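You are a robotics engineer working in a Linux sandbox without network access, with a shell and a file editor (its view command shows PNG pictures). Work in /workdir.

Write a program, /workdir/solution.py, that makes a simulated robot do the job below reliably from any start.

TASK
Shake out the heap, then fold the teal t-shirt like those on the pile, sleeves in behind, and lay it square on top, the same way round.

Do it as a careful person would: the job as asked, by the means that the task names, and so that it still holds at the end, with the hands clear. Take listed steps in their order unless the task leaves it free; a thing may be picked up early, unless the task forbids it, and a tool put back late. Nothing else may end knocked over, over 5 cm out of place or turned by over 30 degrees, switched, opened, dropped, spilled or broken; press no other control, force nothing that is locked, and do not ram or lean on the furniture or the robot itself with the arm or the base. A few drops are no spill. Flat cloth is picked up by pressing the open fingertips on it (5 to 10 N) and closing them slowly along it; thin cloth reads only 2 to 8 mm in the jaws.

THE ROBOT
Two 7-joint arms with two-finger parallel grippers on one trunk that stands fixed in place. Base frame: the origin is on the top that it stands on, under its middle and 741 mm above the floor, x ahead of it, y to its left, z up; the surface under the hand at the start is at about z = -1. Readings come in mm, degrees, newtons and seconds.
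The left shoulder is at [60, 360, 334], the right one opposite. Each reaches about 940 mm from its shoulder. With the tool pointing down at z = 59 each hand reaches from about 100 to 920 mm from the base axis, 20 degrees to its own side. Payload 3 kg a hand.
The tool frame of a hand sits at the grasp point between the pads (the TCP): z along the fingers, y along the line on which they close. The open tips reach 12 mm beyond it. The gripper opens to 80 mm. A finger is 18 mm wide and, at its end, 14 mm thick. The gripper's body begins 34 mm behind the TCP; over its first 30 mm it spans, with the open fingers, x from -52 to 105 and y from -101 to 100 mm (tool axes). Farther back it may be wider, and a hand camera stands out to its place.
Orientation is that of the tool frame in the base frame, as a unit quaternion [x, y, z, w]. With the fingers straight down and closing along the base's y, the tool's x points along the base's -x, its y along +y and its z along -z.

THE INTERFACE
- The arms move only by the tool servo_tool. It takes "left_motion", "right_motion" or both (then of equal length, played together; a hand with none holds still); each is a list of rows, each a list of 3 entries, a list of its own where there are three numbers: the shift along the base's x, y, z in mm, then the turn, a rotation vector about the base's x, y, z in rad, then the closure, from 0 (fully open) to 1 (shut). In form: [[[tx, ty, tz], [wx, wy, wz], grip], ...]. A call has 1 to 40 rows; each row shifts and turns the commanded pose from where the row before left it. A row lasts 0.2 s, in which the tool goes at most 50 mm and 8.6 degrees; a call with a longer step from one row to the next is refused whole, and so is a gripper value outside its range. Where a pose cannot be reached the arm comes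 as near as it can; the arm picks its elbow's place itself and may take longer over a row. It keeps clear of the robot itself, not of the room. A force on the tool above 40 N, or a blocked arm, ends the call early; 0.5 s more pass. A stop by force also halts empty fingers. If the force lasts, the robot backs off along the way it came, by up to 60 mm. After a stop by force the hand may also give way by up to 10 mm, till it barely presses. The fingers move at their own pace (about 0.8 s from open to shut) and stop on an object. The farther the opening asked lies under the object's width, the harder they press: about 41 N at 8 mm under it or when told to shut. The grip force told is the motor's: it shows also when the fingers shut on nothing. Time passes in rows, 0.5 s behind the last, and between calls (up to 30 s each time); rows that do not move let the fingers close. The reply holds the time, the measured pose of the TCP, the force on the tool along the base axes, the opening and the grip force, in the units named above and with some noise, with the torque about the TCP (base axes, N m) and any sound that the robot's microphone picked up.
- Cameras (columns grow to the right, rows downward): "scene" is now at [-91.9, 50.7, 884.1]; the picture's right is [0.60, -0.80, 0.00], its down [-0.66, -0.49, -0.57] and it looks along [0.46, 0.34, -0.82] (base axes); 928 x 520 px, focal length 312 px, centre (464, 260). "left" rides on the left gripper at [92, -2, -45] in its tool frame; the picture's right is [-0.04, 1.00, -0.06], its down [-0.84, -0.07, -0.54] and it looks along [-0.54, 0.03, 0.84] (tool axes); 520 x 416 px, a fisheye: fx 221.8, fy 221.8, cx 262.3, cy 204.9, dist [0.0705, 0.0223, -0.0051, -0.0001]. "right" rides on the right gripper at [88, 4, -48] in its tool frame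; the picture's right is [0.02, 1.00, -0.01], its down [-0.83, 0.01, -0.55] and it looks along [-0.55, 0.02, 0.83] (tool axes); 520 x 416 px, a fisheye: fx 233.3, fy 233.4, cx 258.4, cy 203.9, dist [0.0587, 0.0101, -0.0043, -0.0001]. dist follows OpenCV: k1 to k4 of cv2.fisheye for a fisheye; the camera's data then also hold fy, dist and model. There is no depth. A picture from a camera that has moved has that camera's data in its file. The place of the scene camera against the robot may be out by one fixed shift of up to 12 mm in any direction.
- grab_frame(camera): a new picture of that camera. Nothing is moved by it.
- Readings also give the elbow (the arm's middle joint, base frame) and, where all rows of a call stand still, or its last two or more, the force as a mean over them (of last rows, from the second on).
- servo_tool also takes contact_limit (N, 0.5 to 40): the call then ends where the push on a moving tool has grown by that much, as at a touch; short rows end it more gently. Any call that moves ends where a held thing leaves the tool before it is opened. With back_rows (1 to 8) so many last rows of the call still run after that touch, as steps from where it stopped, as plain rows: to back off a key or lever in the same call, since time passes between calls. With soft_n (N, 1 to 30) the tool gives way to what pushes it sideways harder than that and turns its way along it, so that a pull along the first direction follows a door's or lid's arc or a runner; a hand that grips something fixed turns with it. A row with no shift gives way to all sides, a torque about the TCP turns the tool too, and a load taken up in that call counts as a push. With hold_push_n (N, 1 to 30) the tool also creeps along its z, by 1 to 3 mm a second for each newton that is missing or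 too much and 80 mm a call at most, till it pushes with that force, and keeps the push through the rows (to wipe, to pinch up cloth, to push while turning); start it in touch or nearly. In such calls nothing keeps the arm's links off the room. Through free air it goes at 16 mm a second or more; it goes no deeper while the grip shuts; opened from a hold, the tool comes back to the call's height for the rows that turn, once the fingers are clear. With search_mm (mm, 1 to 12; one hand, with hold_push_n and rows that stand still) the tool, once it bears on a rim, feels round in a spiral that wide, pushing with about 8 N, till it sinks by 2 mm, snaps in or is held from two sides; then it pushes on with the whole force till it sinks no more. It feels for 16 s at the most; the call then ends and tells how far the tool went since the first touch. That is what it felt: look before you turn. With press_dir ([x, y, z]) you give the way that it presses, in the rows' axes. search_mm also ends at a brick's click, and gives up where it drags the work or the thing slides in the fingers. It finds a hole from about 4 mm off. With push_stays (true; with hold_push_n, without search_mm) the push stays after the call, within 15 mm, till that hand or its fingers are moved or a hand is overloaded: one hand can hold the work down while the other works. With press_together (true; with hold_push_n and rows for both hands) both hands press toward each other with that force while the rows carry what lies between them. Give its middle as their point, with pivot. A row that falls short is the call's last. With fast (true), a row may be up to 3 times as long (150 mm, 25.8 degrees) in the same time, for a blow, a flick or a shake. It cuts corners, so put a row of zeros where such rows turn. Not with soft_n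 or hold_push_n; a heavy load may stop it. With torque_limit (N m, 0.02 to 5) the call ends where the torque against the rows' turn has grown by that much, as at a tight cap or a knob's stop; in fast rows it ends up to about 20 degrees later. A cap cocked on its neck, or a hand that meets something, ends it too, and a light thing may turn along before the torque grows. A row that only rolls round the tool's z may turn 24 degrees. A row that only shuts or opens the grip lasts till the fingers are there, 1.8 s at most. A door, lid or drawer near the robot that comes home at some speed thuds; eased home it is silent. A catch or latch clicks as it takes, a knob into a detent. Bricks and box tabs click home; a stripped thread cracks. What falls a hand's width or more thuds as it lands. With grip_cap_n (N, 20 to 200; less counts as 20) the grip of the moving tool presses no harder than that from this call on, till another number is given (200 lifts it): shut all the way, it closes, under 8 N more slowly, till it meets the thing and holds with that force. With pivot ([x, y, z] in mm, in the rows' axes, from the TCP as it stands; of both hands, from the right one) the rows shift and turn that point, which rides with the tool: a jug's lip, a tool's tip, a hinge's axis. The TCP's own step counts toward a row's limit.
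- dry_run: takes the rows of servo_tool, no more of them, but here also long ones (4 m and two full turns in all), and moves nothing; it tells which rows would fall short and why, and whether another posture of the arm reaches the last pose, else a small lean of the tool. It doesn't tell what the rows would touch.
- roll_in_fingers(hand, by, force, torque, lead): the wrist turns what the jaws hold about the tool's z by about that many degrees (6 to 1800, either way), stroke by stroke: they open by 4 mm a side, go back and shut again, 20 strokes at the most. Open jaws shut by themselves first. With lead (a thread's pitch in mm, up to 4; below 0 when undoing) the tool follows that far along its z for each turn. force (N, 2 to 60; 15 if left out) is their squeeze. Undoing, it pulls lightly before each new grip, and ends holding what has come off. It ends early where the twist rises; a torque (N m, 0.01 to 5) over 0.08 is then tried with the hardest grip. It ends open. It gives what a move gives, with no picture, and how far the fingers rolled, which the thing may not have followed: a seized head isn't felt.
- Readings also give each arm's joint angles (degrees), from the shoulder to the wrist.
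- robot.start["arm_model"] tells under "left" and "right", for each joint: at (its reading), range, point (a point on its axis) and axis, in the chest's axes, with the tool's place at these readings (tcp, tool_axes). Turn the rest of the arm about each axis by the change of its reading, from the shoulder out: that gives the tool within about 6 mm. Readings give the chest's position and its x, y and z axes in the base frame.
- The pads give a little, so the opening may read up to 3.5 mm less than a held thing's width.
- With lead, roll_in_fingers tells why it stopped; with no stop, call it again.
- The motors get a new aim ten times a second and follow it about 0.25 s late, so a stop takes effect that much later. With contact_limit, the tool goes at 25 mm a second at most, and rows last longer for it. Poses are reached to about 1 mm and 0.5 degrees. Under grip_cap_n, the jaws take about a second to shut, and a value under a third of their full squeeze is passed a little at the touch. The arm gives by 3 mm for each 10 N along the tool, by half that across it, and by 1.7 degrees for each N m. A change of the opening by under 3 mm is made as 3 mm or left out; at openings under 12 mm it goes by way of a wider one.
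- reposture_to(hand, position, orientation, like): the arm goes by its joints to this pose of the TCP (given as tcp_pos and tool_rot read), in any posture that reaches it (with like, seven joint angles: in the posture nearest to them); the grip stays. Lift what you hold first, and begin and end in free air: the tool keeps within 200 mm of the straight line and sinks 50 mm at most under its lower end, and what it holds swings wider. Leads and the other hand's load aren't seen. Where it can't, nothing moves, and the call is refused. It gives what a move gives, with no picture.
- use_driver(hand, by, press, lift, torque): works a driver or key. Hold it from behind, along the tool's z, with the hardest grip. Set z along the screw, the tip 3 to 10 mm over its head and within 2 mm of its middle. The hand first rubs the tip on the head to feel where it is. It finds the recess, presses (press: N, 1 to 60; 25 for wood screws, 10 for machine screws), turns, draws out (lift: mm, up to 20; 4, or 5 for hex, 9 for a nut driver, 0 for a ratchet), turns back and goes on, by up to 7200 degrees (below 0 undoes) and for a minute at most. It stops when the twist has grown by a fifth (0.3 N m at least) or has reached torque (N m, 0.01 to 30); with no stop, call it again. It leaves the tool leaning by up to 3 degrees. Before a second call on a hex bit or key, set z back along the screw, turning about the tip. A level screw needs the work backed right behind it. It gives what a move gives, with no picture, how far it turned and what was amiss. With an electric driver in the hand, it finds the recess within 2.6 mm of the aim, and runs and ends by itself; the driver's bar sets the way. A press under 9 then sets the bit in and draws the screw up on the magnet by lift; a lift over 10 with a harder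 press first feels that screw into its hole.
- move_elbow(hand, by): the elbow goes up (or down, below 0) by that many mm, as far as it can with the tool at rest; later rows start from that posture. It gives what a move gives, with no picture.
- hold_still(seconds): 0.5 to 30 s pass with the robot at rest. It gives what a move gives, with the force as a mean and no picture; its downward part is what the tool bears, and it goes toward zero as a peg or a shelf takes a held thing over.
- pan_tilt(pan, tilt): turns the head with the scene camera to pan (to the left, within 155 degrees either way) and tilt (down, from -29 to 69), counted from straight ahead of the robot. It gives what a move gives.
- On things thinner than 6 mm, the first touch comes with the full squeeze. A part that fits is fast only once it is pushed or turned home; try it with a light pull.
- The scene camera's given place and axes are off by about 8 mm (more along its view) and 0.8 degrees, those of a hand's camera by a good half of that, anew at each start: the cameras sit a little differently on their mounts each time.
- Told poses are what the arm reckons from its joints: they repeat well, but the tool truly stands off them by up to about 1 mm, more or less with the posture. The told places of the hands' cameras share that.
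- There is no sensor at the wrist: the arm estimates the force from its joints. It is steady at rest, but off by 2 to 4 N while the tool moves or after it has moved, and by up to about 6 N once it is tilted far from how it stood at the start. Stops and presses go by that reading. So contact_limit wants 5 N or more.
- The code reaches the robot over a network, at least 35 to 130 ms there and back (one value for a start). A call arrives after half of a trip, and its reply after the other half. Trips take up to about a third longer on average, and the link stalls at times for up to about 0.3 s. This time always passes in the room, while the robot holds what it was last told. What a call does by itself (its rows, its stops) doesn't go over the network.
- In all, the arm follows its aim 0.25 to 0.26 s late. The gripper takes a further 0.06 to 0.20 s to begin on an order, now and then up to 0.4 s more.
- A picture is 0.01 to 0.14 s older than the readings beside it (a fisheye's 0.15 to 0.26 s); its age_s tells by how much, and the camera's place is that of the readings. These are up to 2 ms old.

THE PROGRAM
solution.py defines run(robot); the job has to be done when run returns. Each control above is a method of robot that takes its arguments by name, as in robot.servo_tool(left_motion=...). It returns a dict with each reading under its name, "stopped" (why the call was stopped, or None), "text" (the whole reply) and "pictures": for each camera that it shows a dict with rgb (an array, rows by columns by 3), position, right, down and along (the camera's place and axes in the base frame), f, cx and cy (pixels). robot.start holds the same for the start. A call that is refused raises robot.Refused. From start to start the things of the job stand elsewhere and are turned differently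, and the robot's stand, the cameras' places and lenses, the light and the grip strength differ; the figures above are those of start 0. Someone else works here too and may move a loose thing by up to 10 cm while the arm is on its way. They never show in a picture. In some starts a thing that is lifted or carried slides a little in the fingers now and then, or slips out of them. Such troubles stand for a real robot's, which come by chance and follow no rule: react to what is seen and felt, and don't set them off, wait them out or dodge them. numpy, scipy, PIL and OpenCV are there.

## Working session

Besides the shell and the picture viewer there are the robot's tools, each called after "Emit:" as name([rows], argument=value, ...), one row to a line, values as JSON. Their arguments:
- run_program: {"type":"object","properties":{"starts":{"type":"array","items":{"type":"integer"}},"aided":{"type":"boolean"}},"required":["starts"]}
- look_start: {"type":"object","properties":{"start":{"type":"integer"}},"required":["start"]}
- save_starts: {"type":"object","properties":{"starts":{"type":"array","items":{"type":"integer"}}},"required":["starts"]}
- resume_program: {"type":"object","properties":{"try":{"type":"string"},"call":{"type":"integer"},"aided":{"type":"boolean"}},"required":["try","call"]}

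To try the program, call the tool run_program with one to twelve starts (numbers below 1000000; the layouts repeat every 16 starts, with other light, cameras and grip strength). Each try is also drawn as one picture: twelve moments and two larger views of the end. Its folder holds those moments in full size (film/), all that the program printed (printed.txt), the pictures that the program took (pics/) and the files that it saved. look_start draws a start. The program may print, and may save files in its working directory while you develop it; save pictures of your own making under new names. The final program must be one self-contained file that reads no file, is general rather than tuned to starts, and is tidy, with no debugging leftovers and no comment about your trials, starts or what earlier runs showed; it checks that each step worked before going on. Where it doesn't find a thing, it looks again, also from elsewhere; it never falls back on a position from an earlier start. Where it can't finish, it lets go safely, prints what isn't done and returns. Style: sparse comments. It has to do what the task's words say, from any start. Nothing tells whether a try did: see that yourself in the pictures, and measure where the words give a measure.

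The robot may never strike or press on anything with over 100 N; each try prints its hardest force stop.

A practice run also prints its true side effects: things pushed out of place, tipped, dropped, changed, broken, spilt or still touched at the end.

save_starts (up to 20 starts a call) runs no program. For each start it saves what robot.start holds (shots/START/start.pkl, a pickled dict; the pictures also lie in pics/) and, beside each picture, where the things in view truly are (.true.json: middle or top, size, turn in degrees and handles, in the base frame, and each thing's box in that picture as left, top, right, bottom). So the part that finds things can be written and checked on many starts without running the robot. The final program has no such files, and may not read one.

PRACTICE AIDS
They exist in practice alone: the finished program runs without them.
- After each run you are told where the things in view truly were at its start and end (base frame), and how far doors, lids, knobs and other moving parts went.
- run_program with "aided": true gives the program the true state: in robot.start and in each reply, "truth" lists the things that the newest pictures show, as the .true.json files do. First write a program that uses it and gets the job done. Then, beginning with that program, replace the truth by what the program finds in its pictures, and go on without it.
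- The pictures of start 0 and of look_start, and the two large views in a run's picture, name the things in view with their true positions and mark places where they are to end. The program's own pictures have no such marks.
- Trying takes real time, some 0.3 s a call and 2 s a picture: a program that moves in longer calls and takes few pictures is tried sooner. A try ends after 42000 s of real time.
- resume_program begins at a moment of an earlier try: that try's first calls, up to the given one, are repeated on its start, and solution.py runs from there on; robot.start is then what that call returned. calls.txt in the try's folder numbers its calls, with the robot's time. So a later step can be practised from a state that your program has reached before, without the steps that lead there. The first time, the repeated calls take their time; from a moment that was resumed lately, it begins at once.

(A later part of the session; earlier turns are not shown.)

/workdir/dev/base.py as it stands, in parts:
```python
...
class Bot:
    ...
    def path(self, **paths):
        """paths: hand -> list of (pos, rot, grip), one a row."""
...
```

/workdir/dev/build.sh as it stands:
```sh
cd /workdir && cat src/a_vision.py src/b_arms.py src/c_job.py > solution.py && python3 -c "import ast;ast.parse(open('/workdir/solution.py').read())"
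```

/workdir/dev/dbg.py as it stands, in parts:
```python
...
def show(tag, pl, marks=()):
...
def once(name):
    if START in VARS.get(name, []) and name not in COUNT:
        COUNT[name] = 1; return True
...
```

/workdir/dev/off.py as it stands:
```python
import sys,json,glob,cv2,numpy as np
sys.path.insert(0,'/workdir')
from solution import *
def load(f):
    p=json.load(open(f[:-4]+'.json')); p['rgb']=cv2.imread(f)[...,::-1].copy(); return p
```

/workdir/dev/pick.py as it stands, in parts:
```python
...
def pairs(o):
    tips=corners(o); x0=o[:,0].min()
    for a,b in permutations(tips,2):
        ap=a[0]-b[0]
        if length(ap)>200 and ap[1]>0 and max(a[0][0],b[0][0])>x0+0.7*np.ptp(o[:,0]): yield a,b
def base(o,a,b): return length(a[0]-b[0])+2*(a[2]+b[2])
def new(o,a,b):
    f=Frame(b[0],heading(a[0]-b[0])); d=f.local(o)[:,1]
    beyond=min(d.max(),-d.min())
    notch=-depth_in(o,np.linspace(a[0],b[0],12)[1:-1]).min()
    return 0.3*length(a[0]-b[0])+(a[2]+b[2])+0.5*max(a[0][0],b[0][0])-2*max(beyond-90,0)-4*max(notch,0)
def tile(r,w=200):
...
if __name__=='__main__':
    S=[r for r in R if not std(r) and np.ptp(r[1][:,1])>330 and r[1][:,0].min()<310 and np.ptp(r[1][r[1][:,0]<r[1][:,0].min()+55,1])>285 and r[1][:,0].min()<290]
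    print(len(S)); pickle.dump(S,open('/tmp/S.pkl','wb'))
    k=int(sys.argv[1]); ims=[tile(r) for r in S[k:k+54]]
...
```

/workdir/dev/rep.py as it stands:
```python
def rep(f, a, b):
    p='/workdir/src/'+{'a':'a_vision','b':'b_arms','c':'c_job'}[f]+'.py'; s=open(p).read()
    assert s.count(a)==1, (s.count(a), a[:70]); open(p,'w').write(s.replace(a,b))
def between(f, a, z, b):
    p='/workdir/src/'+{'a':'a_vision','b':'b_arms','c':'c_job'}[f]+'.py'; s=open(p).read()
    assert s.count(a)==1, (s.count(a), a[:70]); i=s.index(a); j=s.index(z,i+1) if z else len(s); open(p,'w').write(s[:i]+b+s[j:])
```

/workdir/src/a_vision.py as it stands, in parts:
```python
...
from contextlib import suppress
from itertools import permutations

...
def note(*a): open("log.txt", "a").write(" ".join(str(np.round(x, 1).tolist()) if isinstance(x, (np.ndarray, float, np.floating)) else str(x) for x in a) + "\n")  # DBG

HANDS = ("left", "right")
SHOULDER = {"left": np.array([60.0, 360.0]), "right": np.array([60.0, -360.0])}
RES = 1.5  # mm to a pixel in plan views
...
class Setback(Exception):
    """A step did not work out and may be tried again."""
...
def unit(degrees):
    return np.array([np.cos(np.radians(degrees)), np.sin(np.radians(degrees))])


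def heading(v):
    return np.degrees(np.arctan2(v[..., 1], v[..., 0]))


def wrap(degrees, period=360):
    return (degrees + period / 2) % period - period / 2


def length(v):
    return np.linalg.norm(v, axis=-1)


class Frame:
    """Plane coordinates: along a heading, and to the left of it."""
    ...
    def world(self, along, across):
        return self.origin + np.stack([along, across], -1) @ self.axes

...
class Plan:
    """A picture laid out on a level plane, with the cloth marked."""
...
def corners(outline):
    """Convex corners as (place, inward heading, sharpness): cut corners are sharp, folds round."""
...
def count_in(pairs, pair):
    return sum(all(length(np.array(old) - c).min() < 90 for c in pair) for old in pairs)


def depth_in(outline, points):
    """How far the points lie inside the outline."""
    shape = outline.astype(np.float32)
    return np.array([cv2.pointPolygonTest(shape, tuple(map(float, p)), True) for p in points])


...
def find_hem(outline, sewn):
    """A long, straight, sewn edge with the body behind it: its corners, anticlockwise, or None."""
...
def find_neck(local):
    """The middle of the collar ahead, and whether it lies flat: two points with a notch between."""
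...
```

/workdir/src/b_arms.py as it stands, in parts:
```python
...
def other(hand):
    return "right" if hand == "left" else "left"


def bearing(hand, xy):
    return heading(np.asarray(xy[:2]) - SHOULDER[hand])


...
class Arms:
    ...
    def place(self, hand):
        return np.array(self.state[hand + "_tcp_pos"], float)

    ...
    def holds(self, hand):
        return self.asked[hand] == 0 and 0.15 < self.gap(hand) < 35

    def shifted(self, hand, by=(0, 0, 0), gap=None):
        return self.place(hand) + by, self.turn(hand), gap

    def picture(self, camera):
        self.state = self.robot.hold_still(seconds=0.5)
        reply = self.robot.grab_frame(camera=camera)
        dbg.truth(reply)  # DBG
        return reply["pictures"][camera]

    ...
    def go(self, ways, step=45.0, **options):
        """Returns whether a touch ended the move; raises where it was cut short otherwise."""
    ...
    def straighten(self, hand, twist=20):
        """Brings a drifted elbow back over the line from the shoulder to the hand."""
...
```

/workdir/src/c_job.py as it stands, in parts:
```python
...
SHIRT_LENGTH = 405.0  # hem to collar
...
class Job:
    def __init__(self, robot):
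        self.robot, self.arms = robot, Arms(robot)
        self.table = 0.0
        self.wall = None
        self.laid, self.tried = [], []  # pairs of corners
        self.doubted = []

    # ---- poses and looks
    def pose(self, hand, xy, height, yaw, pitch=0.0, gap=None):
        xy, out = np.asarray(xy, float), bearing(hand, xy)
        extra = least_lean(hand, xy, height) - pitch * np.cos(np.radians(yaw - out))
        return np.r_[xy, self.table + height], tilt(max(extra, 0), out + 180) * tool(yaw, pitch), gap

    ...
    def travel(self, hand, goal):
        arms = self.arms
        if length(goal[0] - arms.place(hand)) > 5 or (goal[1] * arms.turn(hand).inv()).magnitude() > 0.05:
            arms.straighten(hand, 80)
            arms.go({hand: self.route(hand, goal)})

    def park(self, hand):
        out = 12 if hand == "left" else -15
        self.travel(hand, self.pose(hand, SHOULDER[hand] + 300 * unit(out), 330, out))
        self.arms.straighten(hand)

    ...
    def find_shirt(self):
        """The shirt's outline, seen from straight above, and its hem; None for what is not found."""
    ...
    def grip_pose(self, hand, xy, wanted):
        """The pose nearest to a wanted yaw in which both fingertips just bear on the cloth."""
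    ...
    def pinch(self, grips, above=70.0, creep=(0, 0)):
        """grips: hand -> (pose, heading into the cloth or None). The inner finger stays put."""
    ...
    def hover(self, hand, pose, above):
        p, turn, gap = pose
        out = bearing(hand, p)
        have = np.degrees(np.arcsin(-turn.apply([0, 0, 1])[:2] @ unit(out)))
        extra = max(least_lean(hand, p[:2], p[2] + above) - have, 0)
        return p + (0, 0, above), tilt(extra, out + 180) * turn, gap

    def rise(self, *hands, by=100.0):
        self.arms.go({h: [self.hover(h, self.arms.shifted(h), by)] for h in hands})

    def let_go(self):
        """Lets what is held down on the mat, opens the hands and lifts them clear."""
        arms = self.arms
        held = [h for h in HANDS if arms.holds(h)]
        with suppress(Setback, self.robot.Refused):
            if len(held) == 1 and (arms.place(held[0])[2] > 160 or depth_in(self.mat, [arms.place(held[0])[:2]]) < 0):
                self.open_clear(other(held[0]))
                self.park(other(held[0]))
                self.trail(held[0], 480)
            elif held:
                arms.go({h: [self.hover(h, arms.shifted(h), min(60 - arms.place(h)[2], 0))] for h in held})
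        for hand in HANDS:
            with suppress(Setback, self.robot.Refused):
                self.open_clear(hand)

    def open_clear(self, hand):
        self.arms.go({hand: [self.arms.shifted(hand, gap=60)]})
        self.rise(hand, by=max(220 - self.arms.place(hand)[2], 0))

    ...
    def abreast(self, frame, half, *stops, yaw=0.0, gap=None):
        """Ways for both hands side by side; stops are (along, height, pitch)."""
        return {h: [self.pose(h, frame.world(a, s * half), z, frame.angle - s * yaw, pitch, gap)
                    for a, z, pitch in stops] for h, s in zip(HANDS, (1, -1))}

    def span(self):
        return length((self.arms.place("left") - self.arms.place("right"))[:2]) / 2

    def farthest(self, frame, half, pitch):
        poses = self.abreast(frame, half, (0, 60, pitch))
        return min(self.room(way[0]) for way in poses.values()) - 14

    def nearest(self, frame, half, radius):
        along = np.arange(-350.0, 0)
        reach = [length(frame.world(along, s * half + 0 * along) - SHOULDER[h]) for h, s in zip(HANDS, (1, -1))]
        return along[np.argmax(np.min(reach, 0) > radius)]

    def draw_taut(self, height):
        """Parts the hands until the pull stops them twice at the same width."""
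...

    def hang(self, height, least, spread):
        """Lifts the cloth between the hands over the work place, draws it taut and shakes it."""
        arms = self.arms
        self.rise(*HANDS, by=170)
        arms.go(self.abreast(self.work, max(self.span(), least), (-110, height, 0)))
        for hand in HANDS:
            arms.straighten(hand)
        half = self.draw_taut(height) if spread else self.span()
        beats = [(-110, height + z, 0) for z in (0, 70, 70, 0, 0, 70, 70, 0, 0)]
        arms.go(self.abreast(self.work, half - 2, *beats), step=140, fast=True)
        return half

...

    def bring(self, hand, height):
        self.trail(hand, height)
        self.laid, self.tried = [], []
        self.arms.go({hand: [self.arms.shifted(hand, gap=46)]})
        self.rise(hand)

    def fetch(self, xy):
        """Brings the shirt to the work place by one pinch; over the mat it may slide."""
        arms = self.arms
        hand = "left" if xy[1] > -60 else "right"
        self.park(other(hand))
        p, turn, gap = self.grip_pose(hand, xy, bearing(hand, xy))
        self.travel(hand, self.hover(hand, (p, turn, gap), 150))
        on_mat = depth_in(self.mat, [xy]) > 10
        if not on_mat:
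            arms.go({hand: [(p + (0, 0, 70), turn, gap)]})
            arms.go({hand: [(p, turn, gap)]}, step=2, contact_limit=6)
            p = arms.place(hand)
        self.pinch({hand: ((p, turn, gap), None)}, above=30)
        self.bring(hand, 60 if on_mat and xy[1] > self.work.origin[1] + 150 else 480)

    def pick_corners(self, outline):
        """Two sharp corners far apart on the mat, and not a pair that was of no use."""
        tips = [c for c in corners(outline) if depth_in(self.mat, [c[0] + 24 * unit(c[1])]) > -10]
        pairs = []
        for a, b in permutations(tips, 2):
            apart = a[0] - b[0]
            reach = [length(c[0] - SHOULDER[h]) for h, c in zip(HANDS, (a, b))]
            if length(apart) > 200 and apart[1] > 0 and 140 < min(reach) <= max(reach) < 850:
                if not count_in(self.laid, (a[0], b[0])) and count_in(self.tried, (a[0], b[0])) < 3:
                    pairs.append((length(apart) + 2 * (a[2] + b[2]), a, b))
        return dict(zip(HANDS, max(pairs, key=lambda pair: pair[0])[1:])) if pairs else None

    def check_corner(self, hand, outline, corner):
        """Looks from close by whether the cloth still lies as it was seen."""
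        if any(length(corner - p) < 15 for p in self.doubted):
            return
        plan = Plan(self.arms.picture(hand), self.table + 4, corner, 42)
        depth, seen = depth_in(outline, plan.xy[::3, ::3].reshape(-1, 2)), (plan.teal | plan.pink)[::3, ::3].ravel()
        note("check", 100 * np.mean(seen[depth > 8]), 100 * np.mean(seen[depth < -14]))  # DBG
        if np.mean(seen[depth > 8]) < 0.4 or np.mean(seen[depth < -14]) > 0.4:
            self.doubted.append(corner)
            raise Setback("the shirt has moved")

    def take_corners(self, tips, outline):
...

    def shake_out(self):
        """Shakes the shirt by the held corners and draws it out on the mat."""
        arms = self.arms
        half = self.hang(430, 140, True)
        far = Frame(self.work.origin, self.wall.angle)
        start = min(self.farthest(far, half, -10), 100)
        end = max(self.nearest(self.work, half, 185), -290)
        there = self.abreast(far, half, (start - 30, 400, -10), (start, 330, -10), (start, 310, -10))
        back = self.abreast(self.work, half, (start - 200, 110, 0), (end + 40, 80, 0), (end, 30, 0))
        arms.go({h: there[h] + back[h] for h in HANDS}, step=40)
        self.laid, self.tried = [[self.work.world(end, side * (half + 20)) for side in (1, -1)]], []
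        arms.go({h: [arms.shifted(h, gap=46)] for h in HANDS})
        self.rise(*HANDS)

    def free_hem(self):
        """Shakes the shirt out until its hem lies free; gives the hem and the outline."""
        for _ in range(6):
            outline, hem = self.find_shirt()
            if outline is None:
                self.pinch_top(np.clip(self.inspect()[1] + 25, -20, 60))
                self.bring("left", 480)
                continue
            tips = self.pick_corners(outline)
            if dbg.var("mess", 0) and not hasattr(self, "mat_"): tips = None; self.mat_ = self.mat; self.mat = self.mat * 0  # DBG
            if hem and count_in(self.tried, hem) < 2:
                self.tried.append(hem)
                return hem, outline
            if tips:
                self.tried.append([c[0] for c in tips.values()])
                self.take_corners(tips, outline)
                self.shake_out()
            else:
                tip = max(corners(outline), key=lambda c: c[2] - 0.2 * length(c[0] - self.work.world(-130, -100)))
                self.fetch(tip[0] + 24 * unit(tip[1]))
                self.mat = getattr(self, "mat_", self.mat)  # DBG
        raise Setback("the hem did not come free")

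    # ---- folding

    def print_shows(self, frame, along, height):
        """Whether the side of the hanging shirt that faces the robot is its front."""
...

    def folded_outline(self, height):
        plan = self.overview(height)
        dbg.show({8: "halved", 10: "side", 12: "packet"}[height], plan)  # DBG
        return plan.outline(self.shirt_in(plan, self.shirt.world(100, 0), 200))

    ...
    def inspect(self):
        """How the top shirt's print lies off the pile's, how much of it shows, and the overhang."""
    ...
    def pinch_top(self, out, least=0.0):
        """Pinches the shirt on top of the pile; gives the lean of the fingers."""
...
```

View /tmp/a.png

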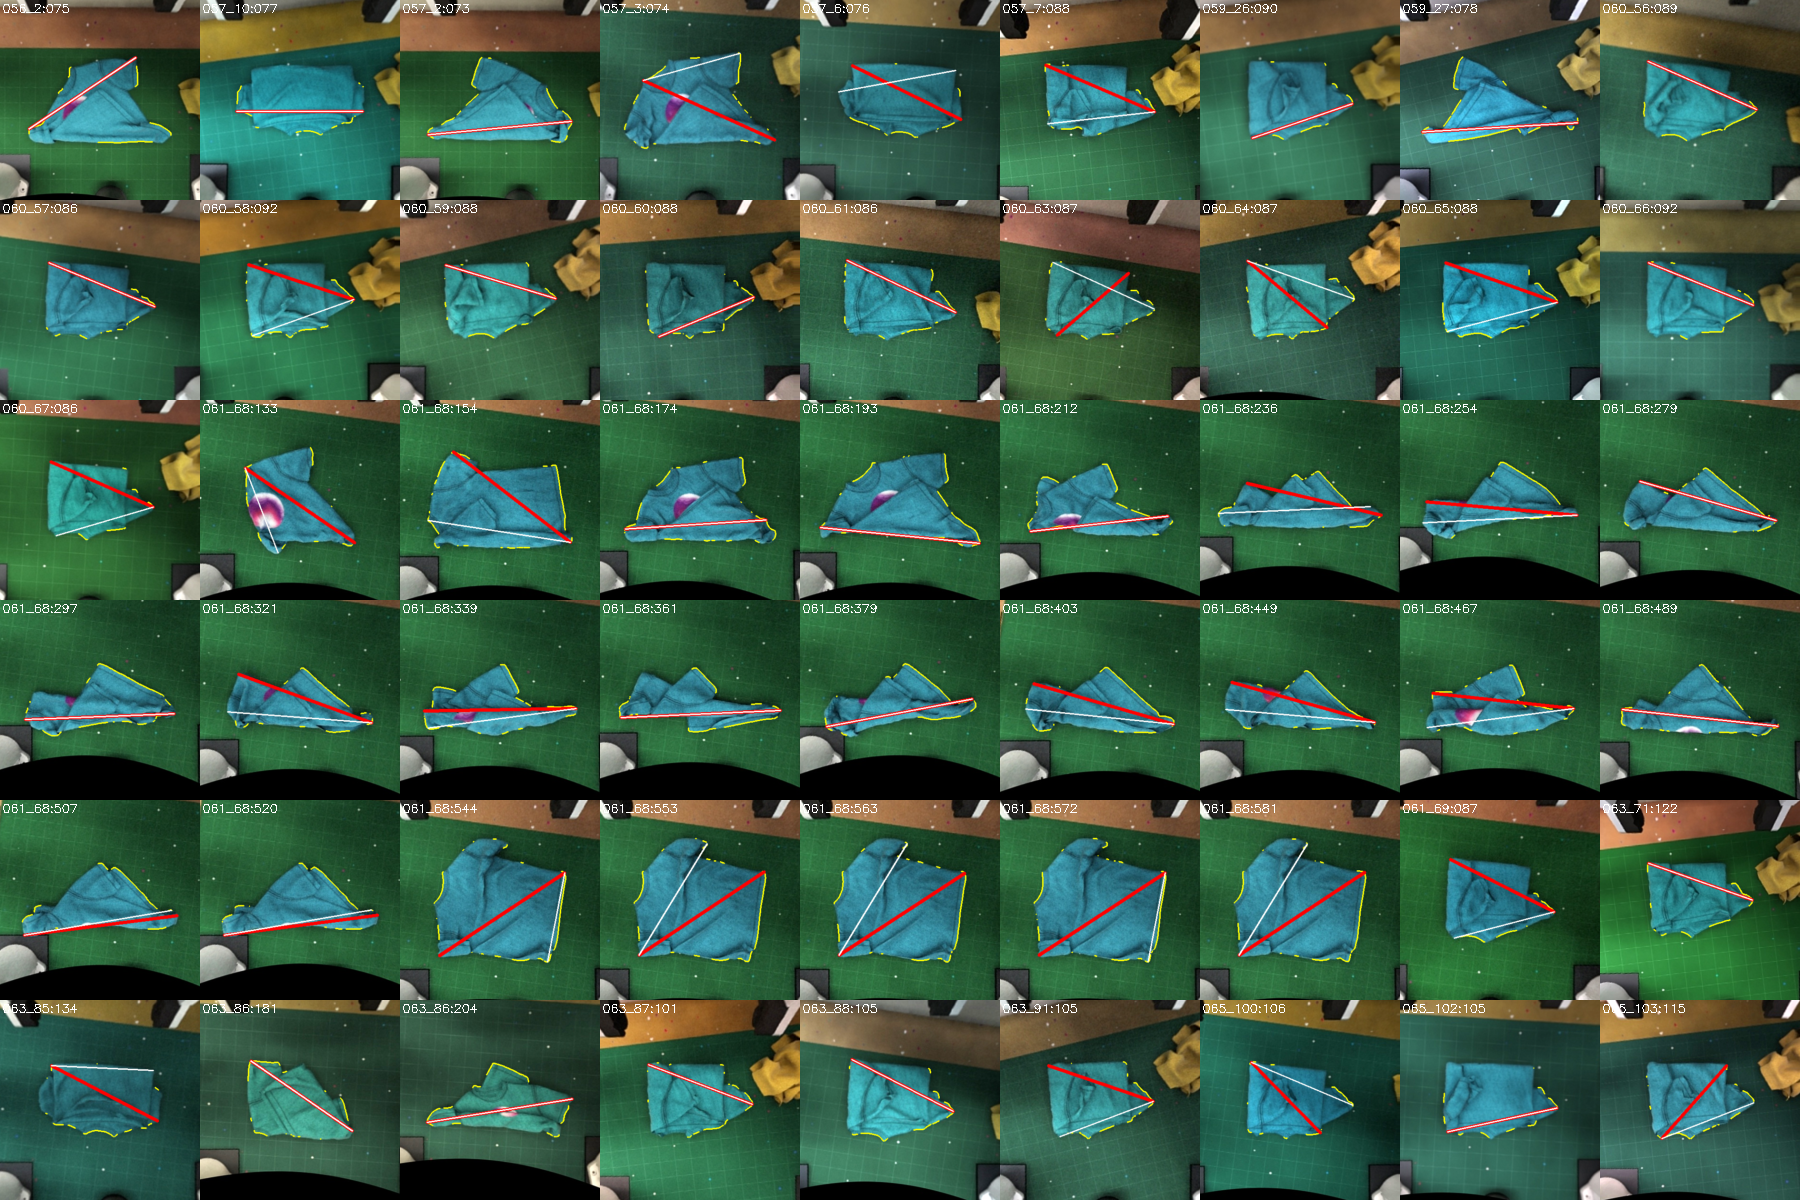

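```bash
cd /workdir && python3 - <<'E'
s=open('dev/pick.py').read()
s=s.replace("and not (a[0][0]<x0+60 and b[0][0]<x0+60)","and max(a[0][0],b[0][0])>x0+0.7*np.ptp(o[:,0])")
s=s.replace("return base(o,a,b)-2*max(beyond-70,0)-4*max(notch-5,0)","return 0.3*length(a[0]-b[0])+(a[2]+b[2])+0.5*max(a[0][0],b[0][0])-2*max(beyond-90,0)-4*max(notch,0)")
s=s.replace("and not (np.ptp(r[1][:,0])<260 and cv2.contourArea(r[1].astype('f4'))>72000)]","and np.ptp(r[1][r[1][:,0]<r[1][:,0].min()+55,1])>285 and r[1][:,0].min()<290]")
open('dev/pick.py','w').write(s)
E
python3 dev/pick.py 0; cp /tmp/a.png /tmp/b.png; python3 dev/pick.py 54
```

```text
271
271
```

View /tmp/b.png

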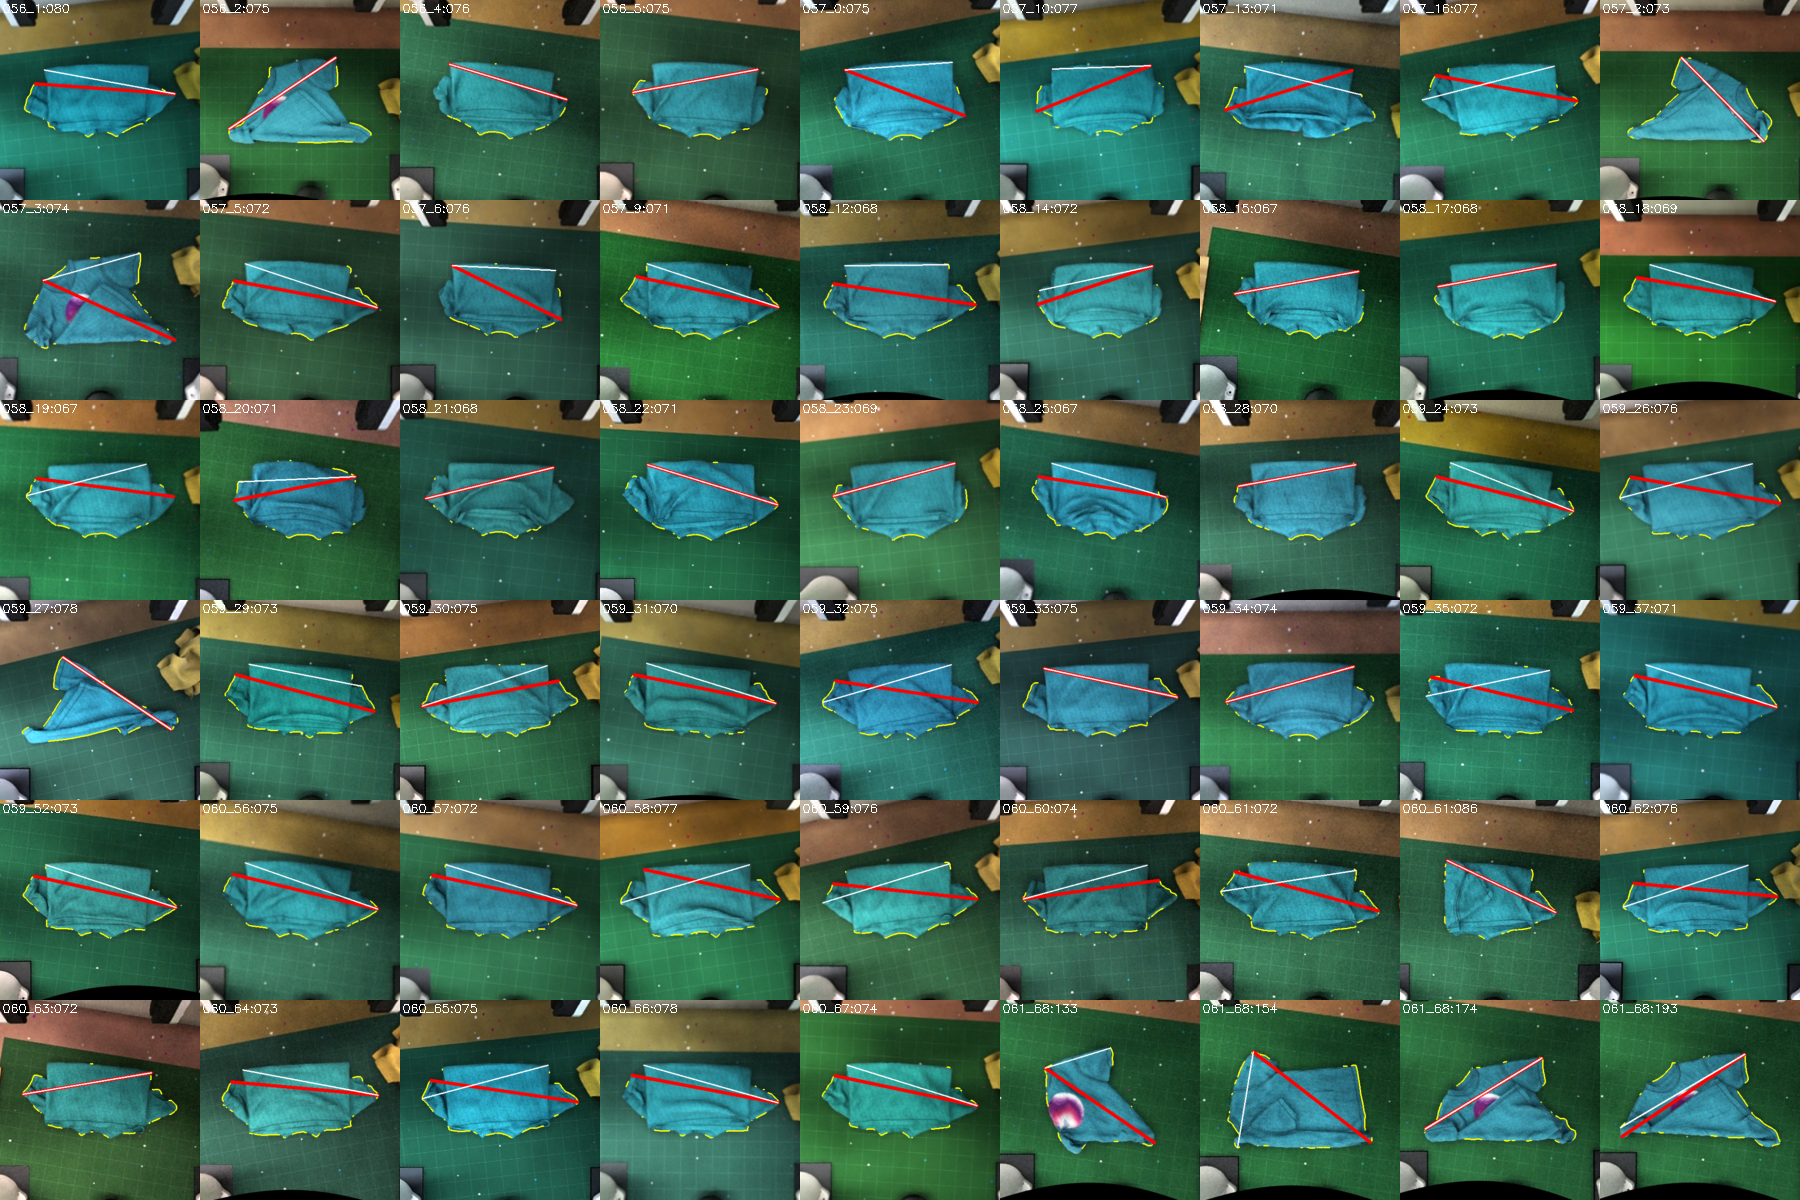

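```bash
cd /workdir && python3 - <<'E'
s=open('dev/pick.py').read()
s=s.replace("and np.ptp(r[1][r[1][:,0]<r[1][:,0].min()+55,1])>285 and r[1][:,0].min()<290]","and (np.ptp(r[1][r[1][:,0]<r[1][:,0].min()+55,1])>0.96*np.ptp(r[1][:,1]) or np.ptp(r[1][:,0])>285) and r[1][:,0].min()<290]")
s=s.replace("0.3*length","0.6*length")
open('dev/pick.py','w').write(s)
E
python3 dev/pick.py 0; cp /tmp/a.png /tmp/b.png; python3 dev/pick.py 54
```

```text
102
102
```

View /tmp/b.png

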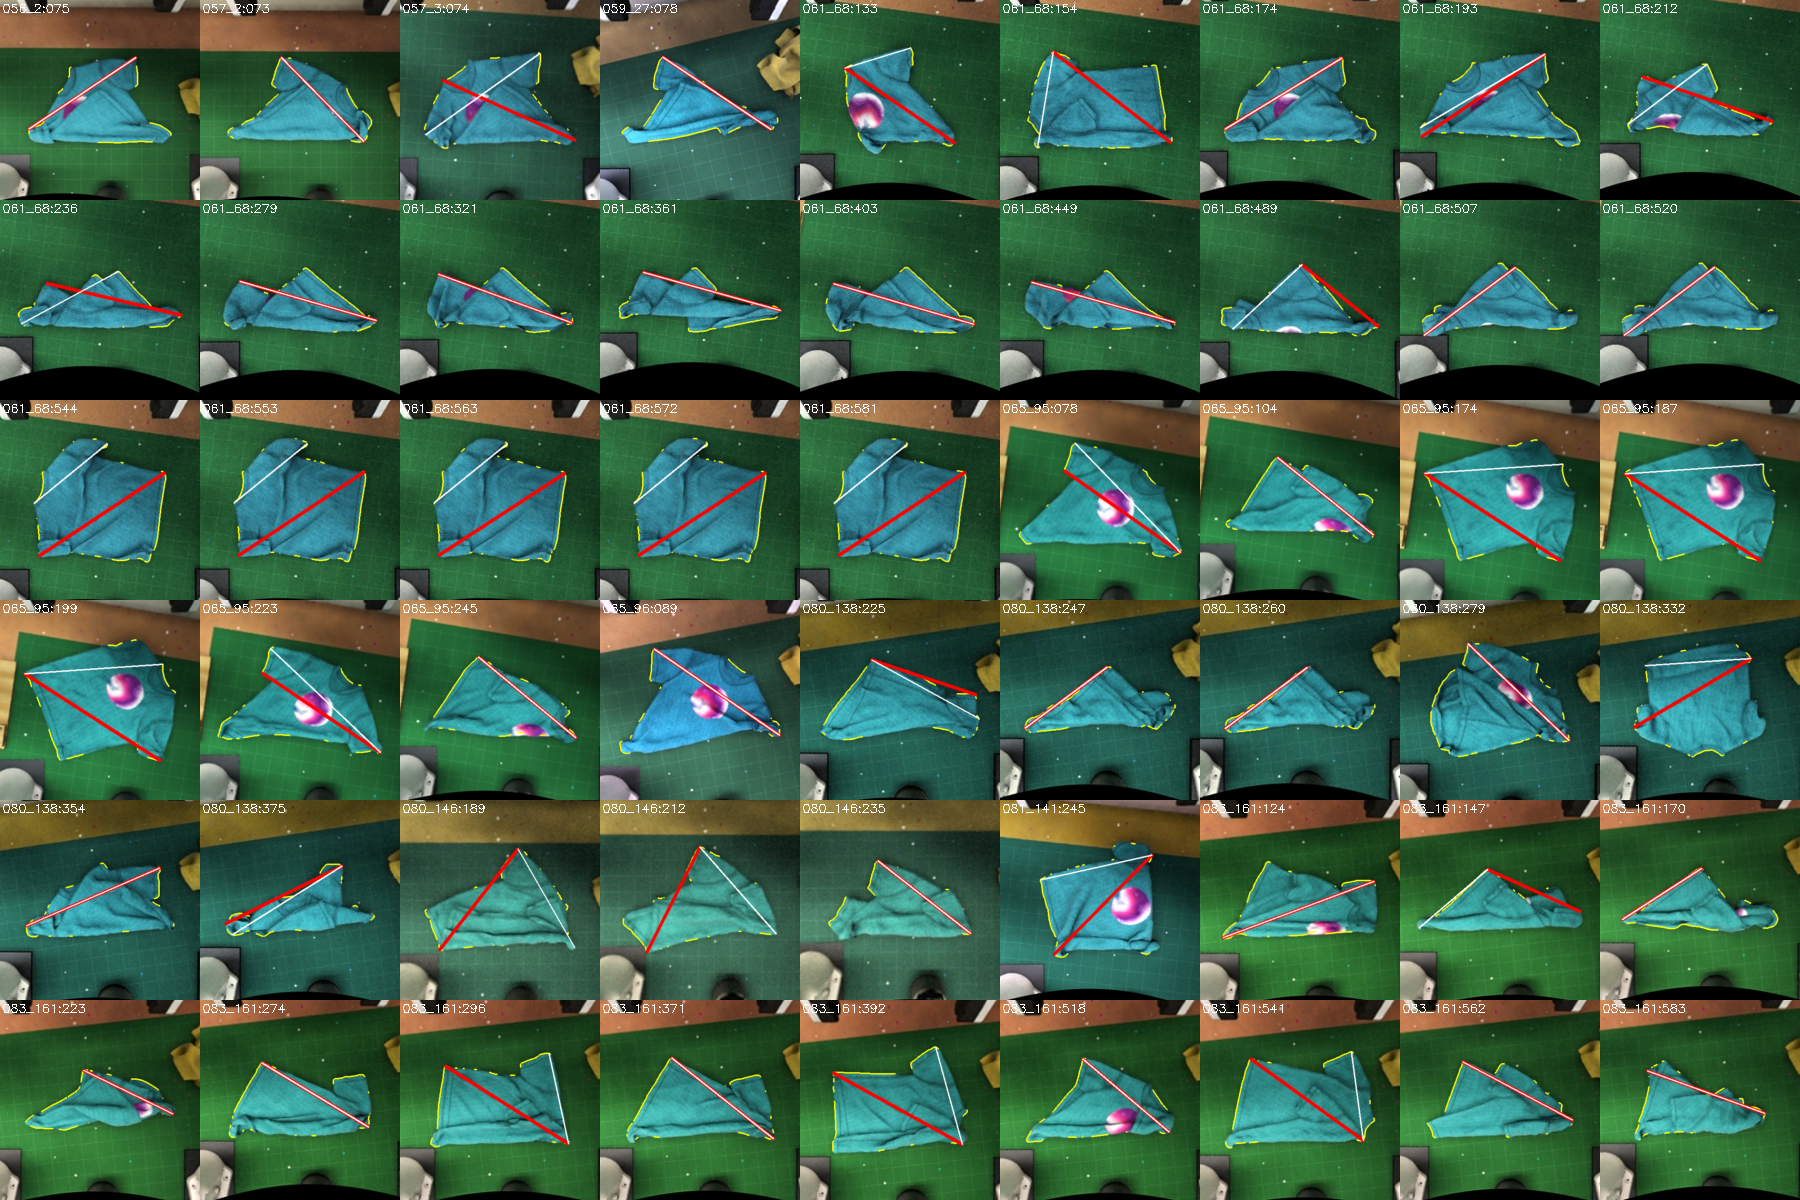

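```bash
cd /workdir && cp -r src src_093 && python3 - <<'E'
import sys; sys.path.insert(0,'dev')
from rep import *
rep('c','''        self.laid, self.tried = [], []  # pairs of corners
        self.doubted = []
''','''        self.tried = []  # pairs of corners
        self.doubted = []
        self.sleeve = 200  # how far the sleeves have to reach from the middle
''')
rep('c','''    def park(self, hand):
        out = 12 if hand == "left" else -15
''','''    def park(self, hand, aside=0):
        out = 12 + aside if hand == "left" else -15
''')
between('c','    def let_go(self):','    def open_clear(self, hand):','''    def let_go(self):
        """Lets what is held down on the mat, opens the hands and takes them away."""
        arms = self.arms
        held = [h for h in HANDS if arms.holds(h)]
        with suppress(Setback, self.robot.Refused):
            if len(held) == 1 and (arms.place(held[0])[2] > 160 or depth_in(self.mat, [arms.place(held[0])[:2]]) < 0):
                self.open_clear(other(held[0]))
                self.bring(held[0], 480)
            elif held:
                arms.go({h: [self.hover(h, arms.shifted(h), min(60 - arms.place(h)[2], 0))] for h in held})
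        for step, hand in product((self.open_clear, self.park), HANDS):
            with suppress(Setback, self.robot.Refused):
                step(hand)

''')
rep('a','from itertools import permutations','from itertools import permutations, product')
between('c','    def hang(self, height, least, spread):','    def fetch(self, xy):','''    def bring(self, hand, height):
        """Carries the held cloth at that height to the work place, draws it out across it and lets go."""
        self.park(other(hand), 30)
        self.rise(hand, by=height - self.arms.place(hand)[2])
        side, middle = (1, 70) if hand == "left" else (-1, -40)
        stops = [(self.work.world(-130, middle + side * across), min(z, height))
                 for across, z in ((130, height), (130, 380), (-130, 110), (-200, 35))]
        way = [self.pose(hand, xy, z, bearing(hand, xy)) for xy, z in stops]
        self.travel(hand, way[0])
        self.arms.go({hand: way[1:]})
        self.tried = []
        self.open_clear(hand)
        self.park(hand)

''')
between('c','    def pick_corners(self, outline):','    def check_corner(','''    def pick_corners(self, outline, hem, shaken):
        """Two sharp corners far apart on the mat, and not a pair that was of no use."""
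        tips = [c for c in corners(outline) if depth_in(self.mat, [c[0] + 24 * unit(c[1])]) > -10 or shaken]
        pairs = []
        for a, b in permutations(tips, 2):
            pair, apart = (a[0], b[0]), a[0] - b[0]
            reach = [length(p - SHOULDER[h]) for h, p in zip(HANDS, pair)]
            if length(apart) > 200 and apart[1] > 0 and 140 < min(reach) <= max(reach) < 850:
                if count_in(self.tried, pair) < 3:
                    extra = self.promise(outline, hem, shaken, pair) if shaken else 0
                    pairs.append((length(apart) + 2 * (a[2] + b[2]) + extra, a, b))
        return dict(zip(HANDS, max(pairs, key=lambda pair: pair[0])[1:])) if pairs else None

    def promise(self, outline, hem, shaken, pair):
        """Favours the two cuffs or the hem: what hung lowest, with no armpit between and little cloth beyond."""
        across = Frame(pair[0], heading(pair[1] - pair[0])).local(outline)[:, 1]
        beyond = min(across.max(), -across.min())
        armpit = -depth_in(outline, np.linspace(*pair, 12)).min()
        near, far = np.sort(self.work.local(np.array(pair))[:, 0])
        score = 2 * far - 3 * max(beyond - 90, 0) - 6 * max(armpit, 0)
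        if shaken < 165:  # it hung by its hem
            return score + 2 * min(near - far + 120, 0) - 1.5 * far
        return score + (350 if hem and count_in([hem], pair) else 0)

''')
between('c','    def shake_out(self):','    def folded_outline(','''    def shake_out(self):
        """Shakes the shirt by the held corners and draws it out on the mat; gives half their distance."""
        arms = self.arms
        self.rise(*HANDS, by=170)
        arms.go(self.abreast(self.work, np.clip(self.span(), 125, 250), (-110, 430, 0)))
        for hand in HANDS:
            arms.straighten(hand)
        half = self.draw_taut(430)
        beats = [(-110, 430 + z, 0) for z in (0, 70, 70, 0, 0, 70, 70, 0, 0)]
        arms.go(self.abreast(self.work, half - 2, *beats), step=140, fast=True)
        far = Frame(self.work.origin, self.wall.angle)
        start = min(self.farthest(far, half, -10), 100)
        end = max(self.nearest(self.work, half, 185), -290)
        there = self.abreast(far, half, (start - 30, 400, -10), (start, 330, -10), (start, 310, -10))
        back = self.abreast(self.work, half, (start - 200, 110, 0), (end + 40, 80, 0), (end, 30, 0))
        arms.go({h: there[h] + back[h] for h in HANDS}, step=40)
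        self.tried = []
        arms.go({h: [arms.shifted(h, gap=46)] for h in HANDS})
        self.rise(*HANDS)
        return half

    def draw(self, half, stops, aside=0.0):
        """Moves the held hem through stops (along, height), the fingers leaning out near the wall."""
        frame = Frame(self.work.world(0, aside), self.work.angle)
        stops = [(a, z, -20 * np.clip((a + 60) / 80, 0, 1)) for a, z in stops]
        self.arms.go(self.abreast(frame, half, *stops), step=35)

    def lay_out(self, hem, outline):
        """Draws the shirt flat by its hem, the shoulders staying on the mat, and holds the hem up."""
        work, (right, left) = self.work, hem
        across = heading(left - right)
        body = Frame((left + right) / 2, across + 90)
        insets = [15 * body.axes[0] - 22 * s * unit(across) for s in (1, -1)]
        self.park("left")
        self.pinch({h: (self.grip_pose(h, c + inset, across - turn), heading(inset))
                    for h, c, inset, turn in zip(HANDS, (left, right), insets, (180, 0))})
        (here, aside), half = work.local(body.origin), max(self.span(), 134)
        near, far = self.nearest(work, half, 195), self.farthest(work, half, -20)
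        depth = min(body.local(outline)[np.abs(body.local(outline)[:, 1]) < 80, 0].max() - 35, 280)
        start = max(here + 8 - 0.85 * depth, near) - 20
        last = np.clip(start + 330, near, far)
        short = max(310 - abs(last - start), 0)
        fold = max(last - 135 + short / 2, -50)
        self.draw(half, [(here - 22, 40)], aside)
        self.draw(half, [(start, depth), (start + 5, 300)])
        self.draw(half, [(start + 80, 290), (last - 45, 85 + short), (last, 24 + 1.2 * short)])
        self.draw(half, [(np.clip(fold + 95, near, far), 190)])
        self.arms.go(self.abreast(work, half, (fold + 30, 205, 0), yaw=85), step=35)
        self.shirt = Frame(work.world(fold, 0), work.angle + 180)

    def view_shoulders(self):
        """Whether the print is up, how far off the collar lies if it is flat, and the shorter sleeve's reach."""
        frame, face_up, necks, sleeves = self.shirt, False, [], []
        for hand, side in zip(HANDS, (-1, 1)):
            plan = Plan(self.arms.picture(hand), self.table + 4, frame.world(150, 0), 330)
            dbg.show("collar", plan)  # DBG
            if not plan.cloths:
                raise Setback("the shirt was not seen")
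            local = frame.local(plan.outline(plan.cloths[0]))
            along, across = frame.local(plan.xy[plan.pink]).T
            face_up |= np.sum((along > 0) & (np.abs(across) < 80)) * RES ** 2 > 1000
            neck, flat = find_neck(local)
            necks += [neck] if flat else []
            sleeves.append(np.max(side * local[local[:, 0] > 40, 1], initial=0))
        note("collar", face_up, necks, np.array(sleeves))  # DBG
        if face_up or not necks:
            return face_up, None, 0
        along, across = np.mean(necks, 0)
        return False, along, min(sleeves + across * np.array([1, -1]))

    def spread(self):
        """Shakes the shirt out until it lies flat and face down, its hem in the hands."""
        shaken = None
        for _ in range(10):
            outline, hem = self.find_shirt()
            if outline is None:
                self.pinch_top(np.clip(self.inspect()[1] + 25, -20, 60))
                shaken = self.bring("left", 480)
            elif hem and self.lies_ahead(hem) and count_in(self.tried, hem) < 2:
                self.tried.append(hem)
                self.lay_out(hem, outline)
                face_up, self.collar, sleeve = self.view_shoulders()
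                if dbg.once("flip"): face_up, sleeve = True, 0  # DBG
                if dbg.once("short"): sleeve = 0  # DBG
                if sleeve > self.sleeve:
                    return
                if face_up:  # left and right have to change places
                    self.open_clear("right")
                    shaken = self.bring("left", 480)
                else:
                    self.sleeve = max(self.sleeve - 8, 172)
                    shaken = self.shake_out()
            elif tips := self.pick_corners(outline, hem, shaken):
                self.tried.append([c[0] for c in tips.values()])
                self.take_corners(tips, outline)
                shaken = self.shake_out()
            else:
                tip = max(corners(outline), key=lambda c: c[2] - 0.2 * length(c[0] - self.work.world(-130, -100)))
                shaken = self.fetch(tip[0] + 24 * unit(tip[1]))
        raise Setback("the shirt did not come to lie flat")

    def lies_ahead(self, hem):
        turned = wrap(heading(hem[1] - hem[0]) - self.work.angle - 90)
        return abs(turned) < 30 and abs(self.work.local(np.mean(hem, 0))[1]) < 90

    # ---- folding

    def fold_hem(self):
        """Brings the hem of the spread shirt up to the collar."""
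        self.spread()
        arms, work, half = self.arms, self.work, self.span()
        fold = work.local(self.shirt.origin)[0]
        end = fold - self.collar + 2 * self.long - SHIRT_LENGTH + 37
        stops = [(min(end + a, fold + 30), z, 0)
                 for a, z in ((165, 170), (130, 155), (95, 135), (60, 105), (30, 70), (0, 28))]
        arms.go(self.abreast(work, half, *stops, yaw=85))
        arms.go({h: [arms.shifted(h, gap=36)] for h in HANDS})
        # The hands close in before they rise, or the hem would stay stretched over the fingers.
        legs = [self.abreast(work, half - inward, (end - a, z, 0), yaw=85)
                for a, inward, z in ((20, 0, 28), (40, 0, 32), (40, 25, 40), (40, 25, 110))]
        arms.go({h: [leg[h][0] for leg in legs] for h in HANDS})
        arms.go({h: [arms.shifted(h, gap=80)] for h in HANDS})

''')
E
bash dev/build.sh; python3 dev/lint.py; grep -n "def once" -A12 dev/dbg.py; grep -n "def inject" -A25 dev/dbg.py; python3 --version
```

```text
unused globals set()
44:def once(name):
45-    if START in VARS.get(name, []) and name not in COUNT:
46-        COUNT[name] = 1; return True
47-def inject(arms):
48-    if time.time() - T0 > json.load(open("/workdir/dev/vars.json")).get("limit", 99999): raise RuntimeError("debug time limit")
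49-    f = sys._getframe(2); key = f.f_code.co_name + "<" + f.f_back.f_code.co_name
50-    COUNT[key] = COUNT.get(key, 0) + 1
51-    s = VARS.get("slip", {}).get(str(START))
52-    if s and s[0] == key and s[1] == COUNT[key]:
53-        z = [0, 0, 0]; log("INJECT", s)
54-        arms.state = arms.robot.servo_tool(**{s[2] + "_motion": [[z, z, 0.0]] * 6 + [[z, z, 1.0]] * 2})
47:def inject(arms):
48-    if time.time() - T0 > json.load(open("/workdir/dev/vars.json")).get("limit", 99999): raise RuntimeError("debug time limit")
49-    f = sys._getframe(2); key = f.f_code.co_name + "<" + f.f_back.f_code.co_name
50-    COUNT[key] = COUNT.get(key, 0) + 1
51-    s = VARS.get("slip", {}).get(str(START))
52-    if s and s[0] == key and s[1] == COUNT[key]:
53-        z = [0, 0, 0]; log("INJECT", s)
54-        arms.state = arms.robot.servo_tool(**{s[2] + "_motion": [[z, z, 0.0]] * 6 + [[z, z, 1.0]] * 2})
Python 3.13.15
```

```bash
cd /workdir && python3 - <<'E'
import sys; sys.path.insert(0,'dev')
from rep import *
rep('c','np.clip(self.span(), 125, 250)','max(self.span(), 140)')
rep('c','''        self.doubted = []
        self.sleeve''','''        self.doubted = []
        self.shaken = None  # the distance of the hands, while the shirt lies as they shook it out
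        self.sleeve''')
rep('c','''        self.tried = []
        self.open_clear(hand)''','''        self.tried, self.shaken = [], None
        self.open_clear(hand)''')
rep('c','def pick_corners(self, outline, hem, shaken):','def pick_corners(self, outline, hem):')
rep('c','if depth_in(self.mat, [c[0] + 24 * unit(c[1])]) > -10 or shaken]','if self.shaken or depth_in(self.mat, [c[0] + 24 * unit(c[1])]) > -10]')
rep('c','self.promise(outline, hem, shaken, pair) if shaken else 0','self.promise(outline, hem, pair) if self.shaken else 0')
rep('c','def promise(self, outline, hem, shaken, pair):','def promise(self, outline, hem, pair):')
rep('c','if shaken < 165:','if self.shaken < 330:')
rep('c',' and draws it out on the mat; gives half their distance.',' and draws it out on the mat.')
rep('c','''        self.tried = []
        arms.go({h: [arms.shifted(h, gap=46)] for h in HANDS})
        self.rise(*HANDS)
        return half
''','''        self.tried, self.shaken = [], 2 * half
        arms.go({h: [arms.shifted(h, gap=46)] for h in HANDS})
        self.rise(*HANDS)
''')
rep('c','''        self.shirt = Frame(work.world(fold, 0), work.angle + 180)
''','''        self.shirt, self.shaken = Frame(work.world(fold, 0), work.angle + 180), None
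''')
rep('c','''        shaken = None
        for _ in range(10):''','''        for _ in range(10):''')
s=open('src/c_job.py').read()
s=s.replace('shaken = self.bring','self.bring').replace('shaken = self.shake_out','self.shake_out').replace('shaken = self.fetch','self.fetch').replace('self.pick_corners(outline, hem, shaken)','self.pick_corners(outline, hem)')
s=s.replace('''                    self.open_clear("right")
''','''                    self.arms.go({"right": [self.arms.shifted("right", (0, 40, z), 36) for z in (0, 80)]})
''')
open('src/c_job.py','w').write(s)
E
bash dev/build.sh; python3 dev/lint.py
cat > dev/pick2.py <<'E'
import sys,os,pickle; sys.path.insert(0,'/workdir/dev')
from off import *
S=pickle.load(open('/tmp/S.pkl','rb'))
def tile(r,w=180):
    im=cv2.imdecode(r[3],1); im=np.clip(im*np.clip(170/np.percentile(im[...,1],90),1,2.5),0,255).astype('u1')
    P=lambda p:tuple(int(v) for v in ((r[4]-p)/1.5)[::-1]); o=r[1]
    j=Job.__new__(Job); j.tried=[]; j.work=Frame((500,50),0); j.shaken=np.ptp(o[o[:,0]<o[:,0].min()+55,1])-50
    hem=find_hem(o,r[2]); t=j.pick_corners(o,hem)
    for p in hem or []: cv2.circle(im,P(p),9,(0,0,255),2)
    if t: cv2.line(im,P(t['left'][0]),P(t['right'][0]),(255,255,255),3)
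    im=cv2.resize(cv2.getRectSubPix(im,(420,420),P((o.min(0)+o.max(0))/2)),(w,w),interpolation=cv2.INTER_AREA)
    cv2.putText(im,r[0].split('/')[3].replace('start','')+':'+r[0].split('/')[-1].split('_')[0],(2,12),0,.4,(255,255,255))
    return im
ims=[tile(r) for r in S[int(sys.argv[1]):int(sys.argv[2])]]
while len(ims)%10: ims.append(ims[0]*0)
cv2.imwrite('/tmp/a.png',np.vstack([np.hstack(ims[i:i+10]) for i in range(0,len(ims),10)]))
E
python3 dev/pick2.py 42 102
```

```text
unused globals set()
```

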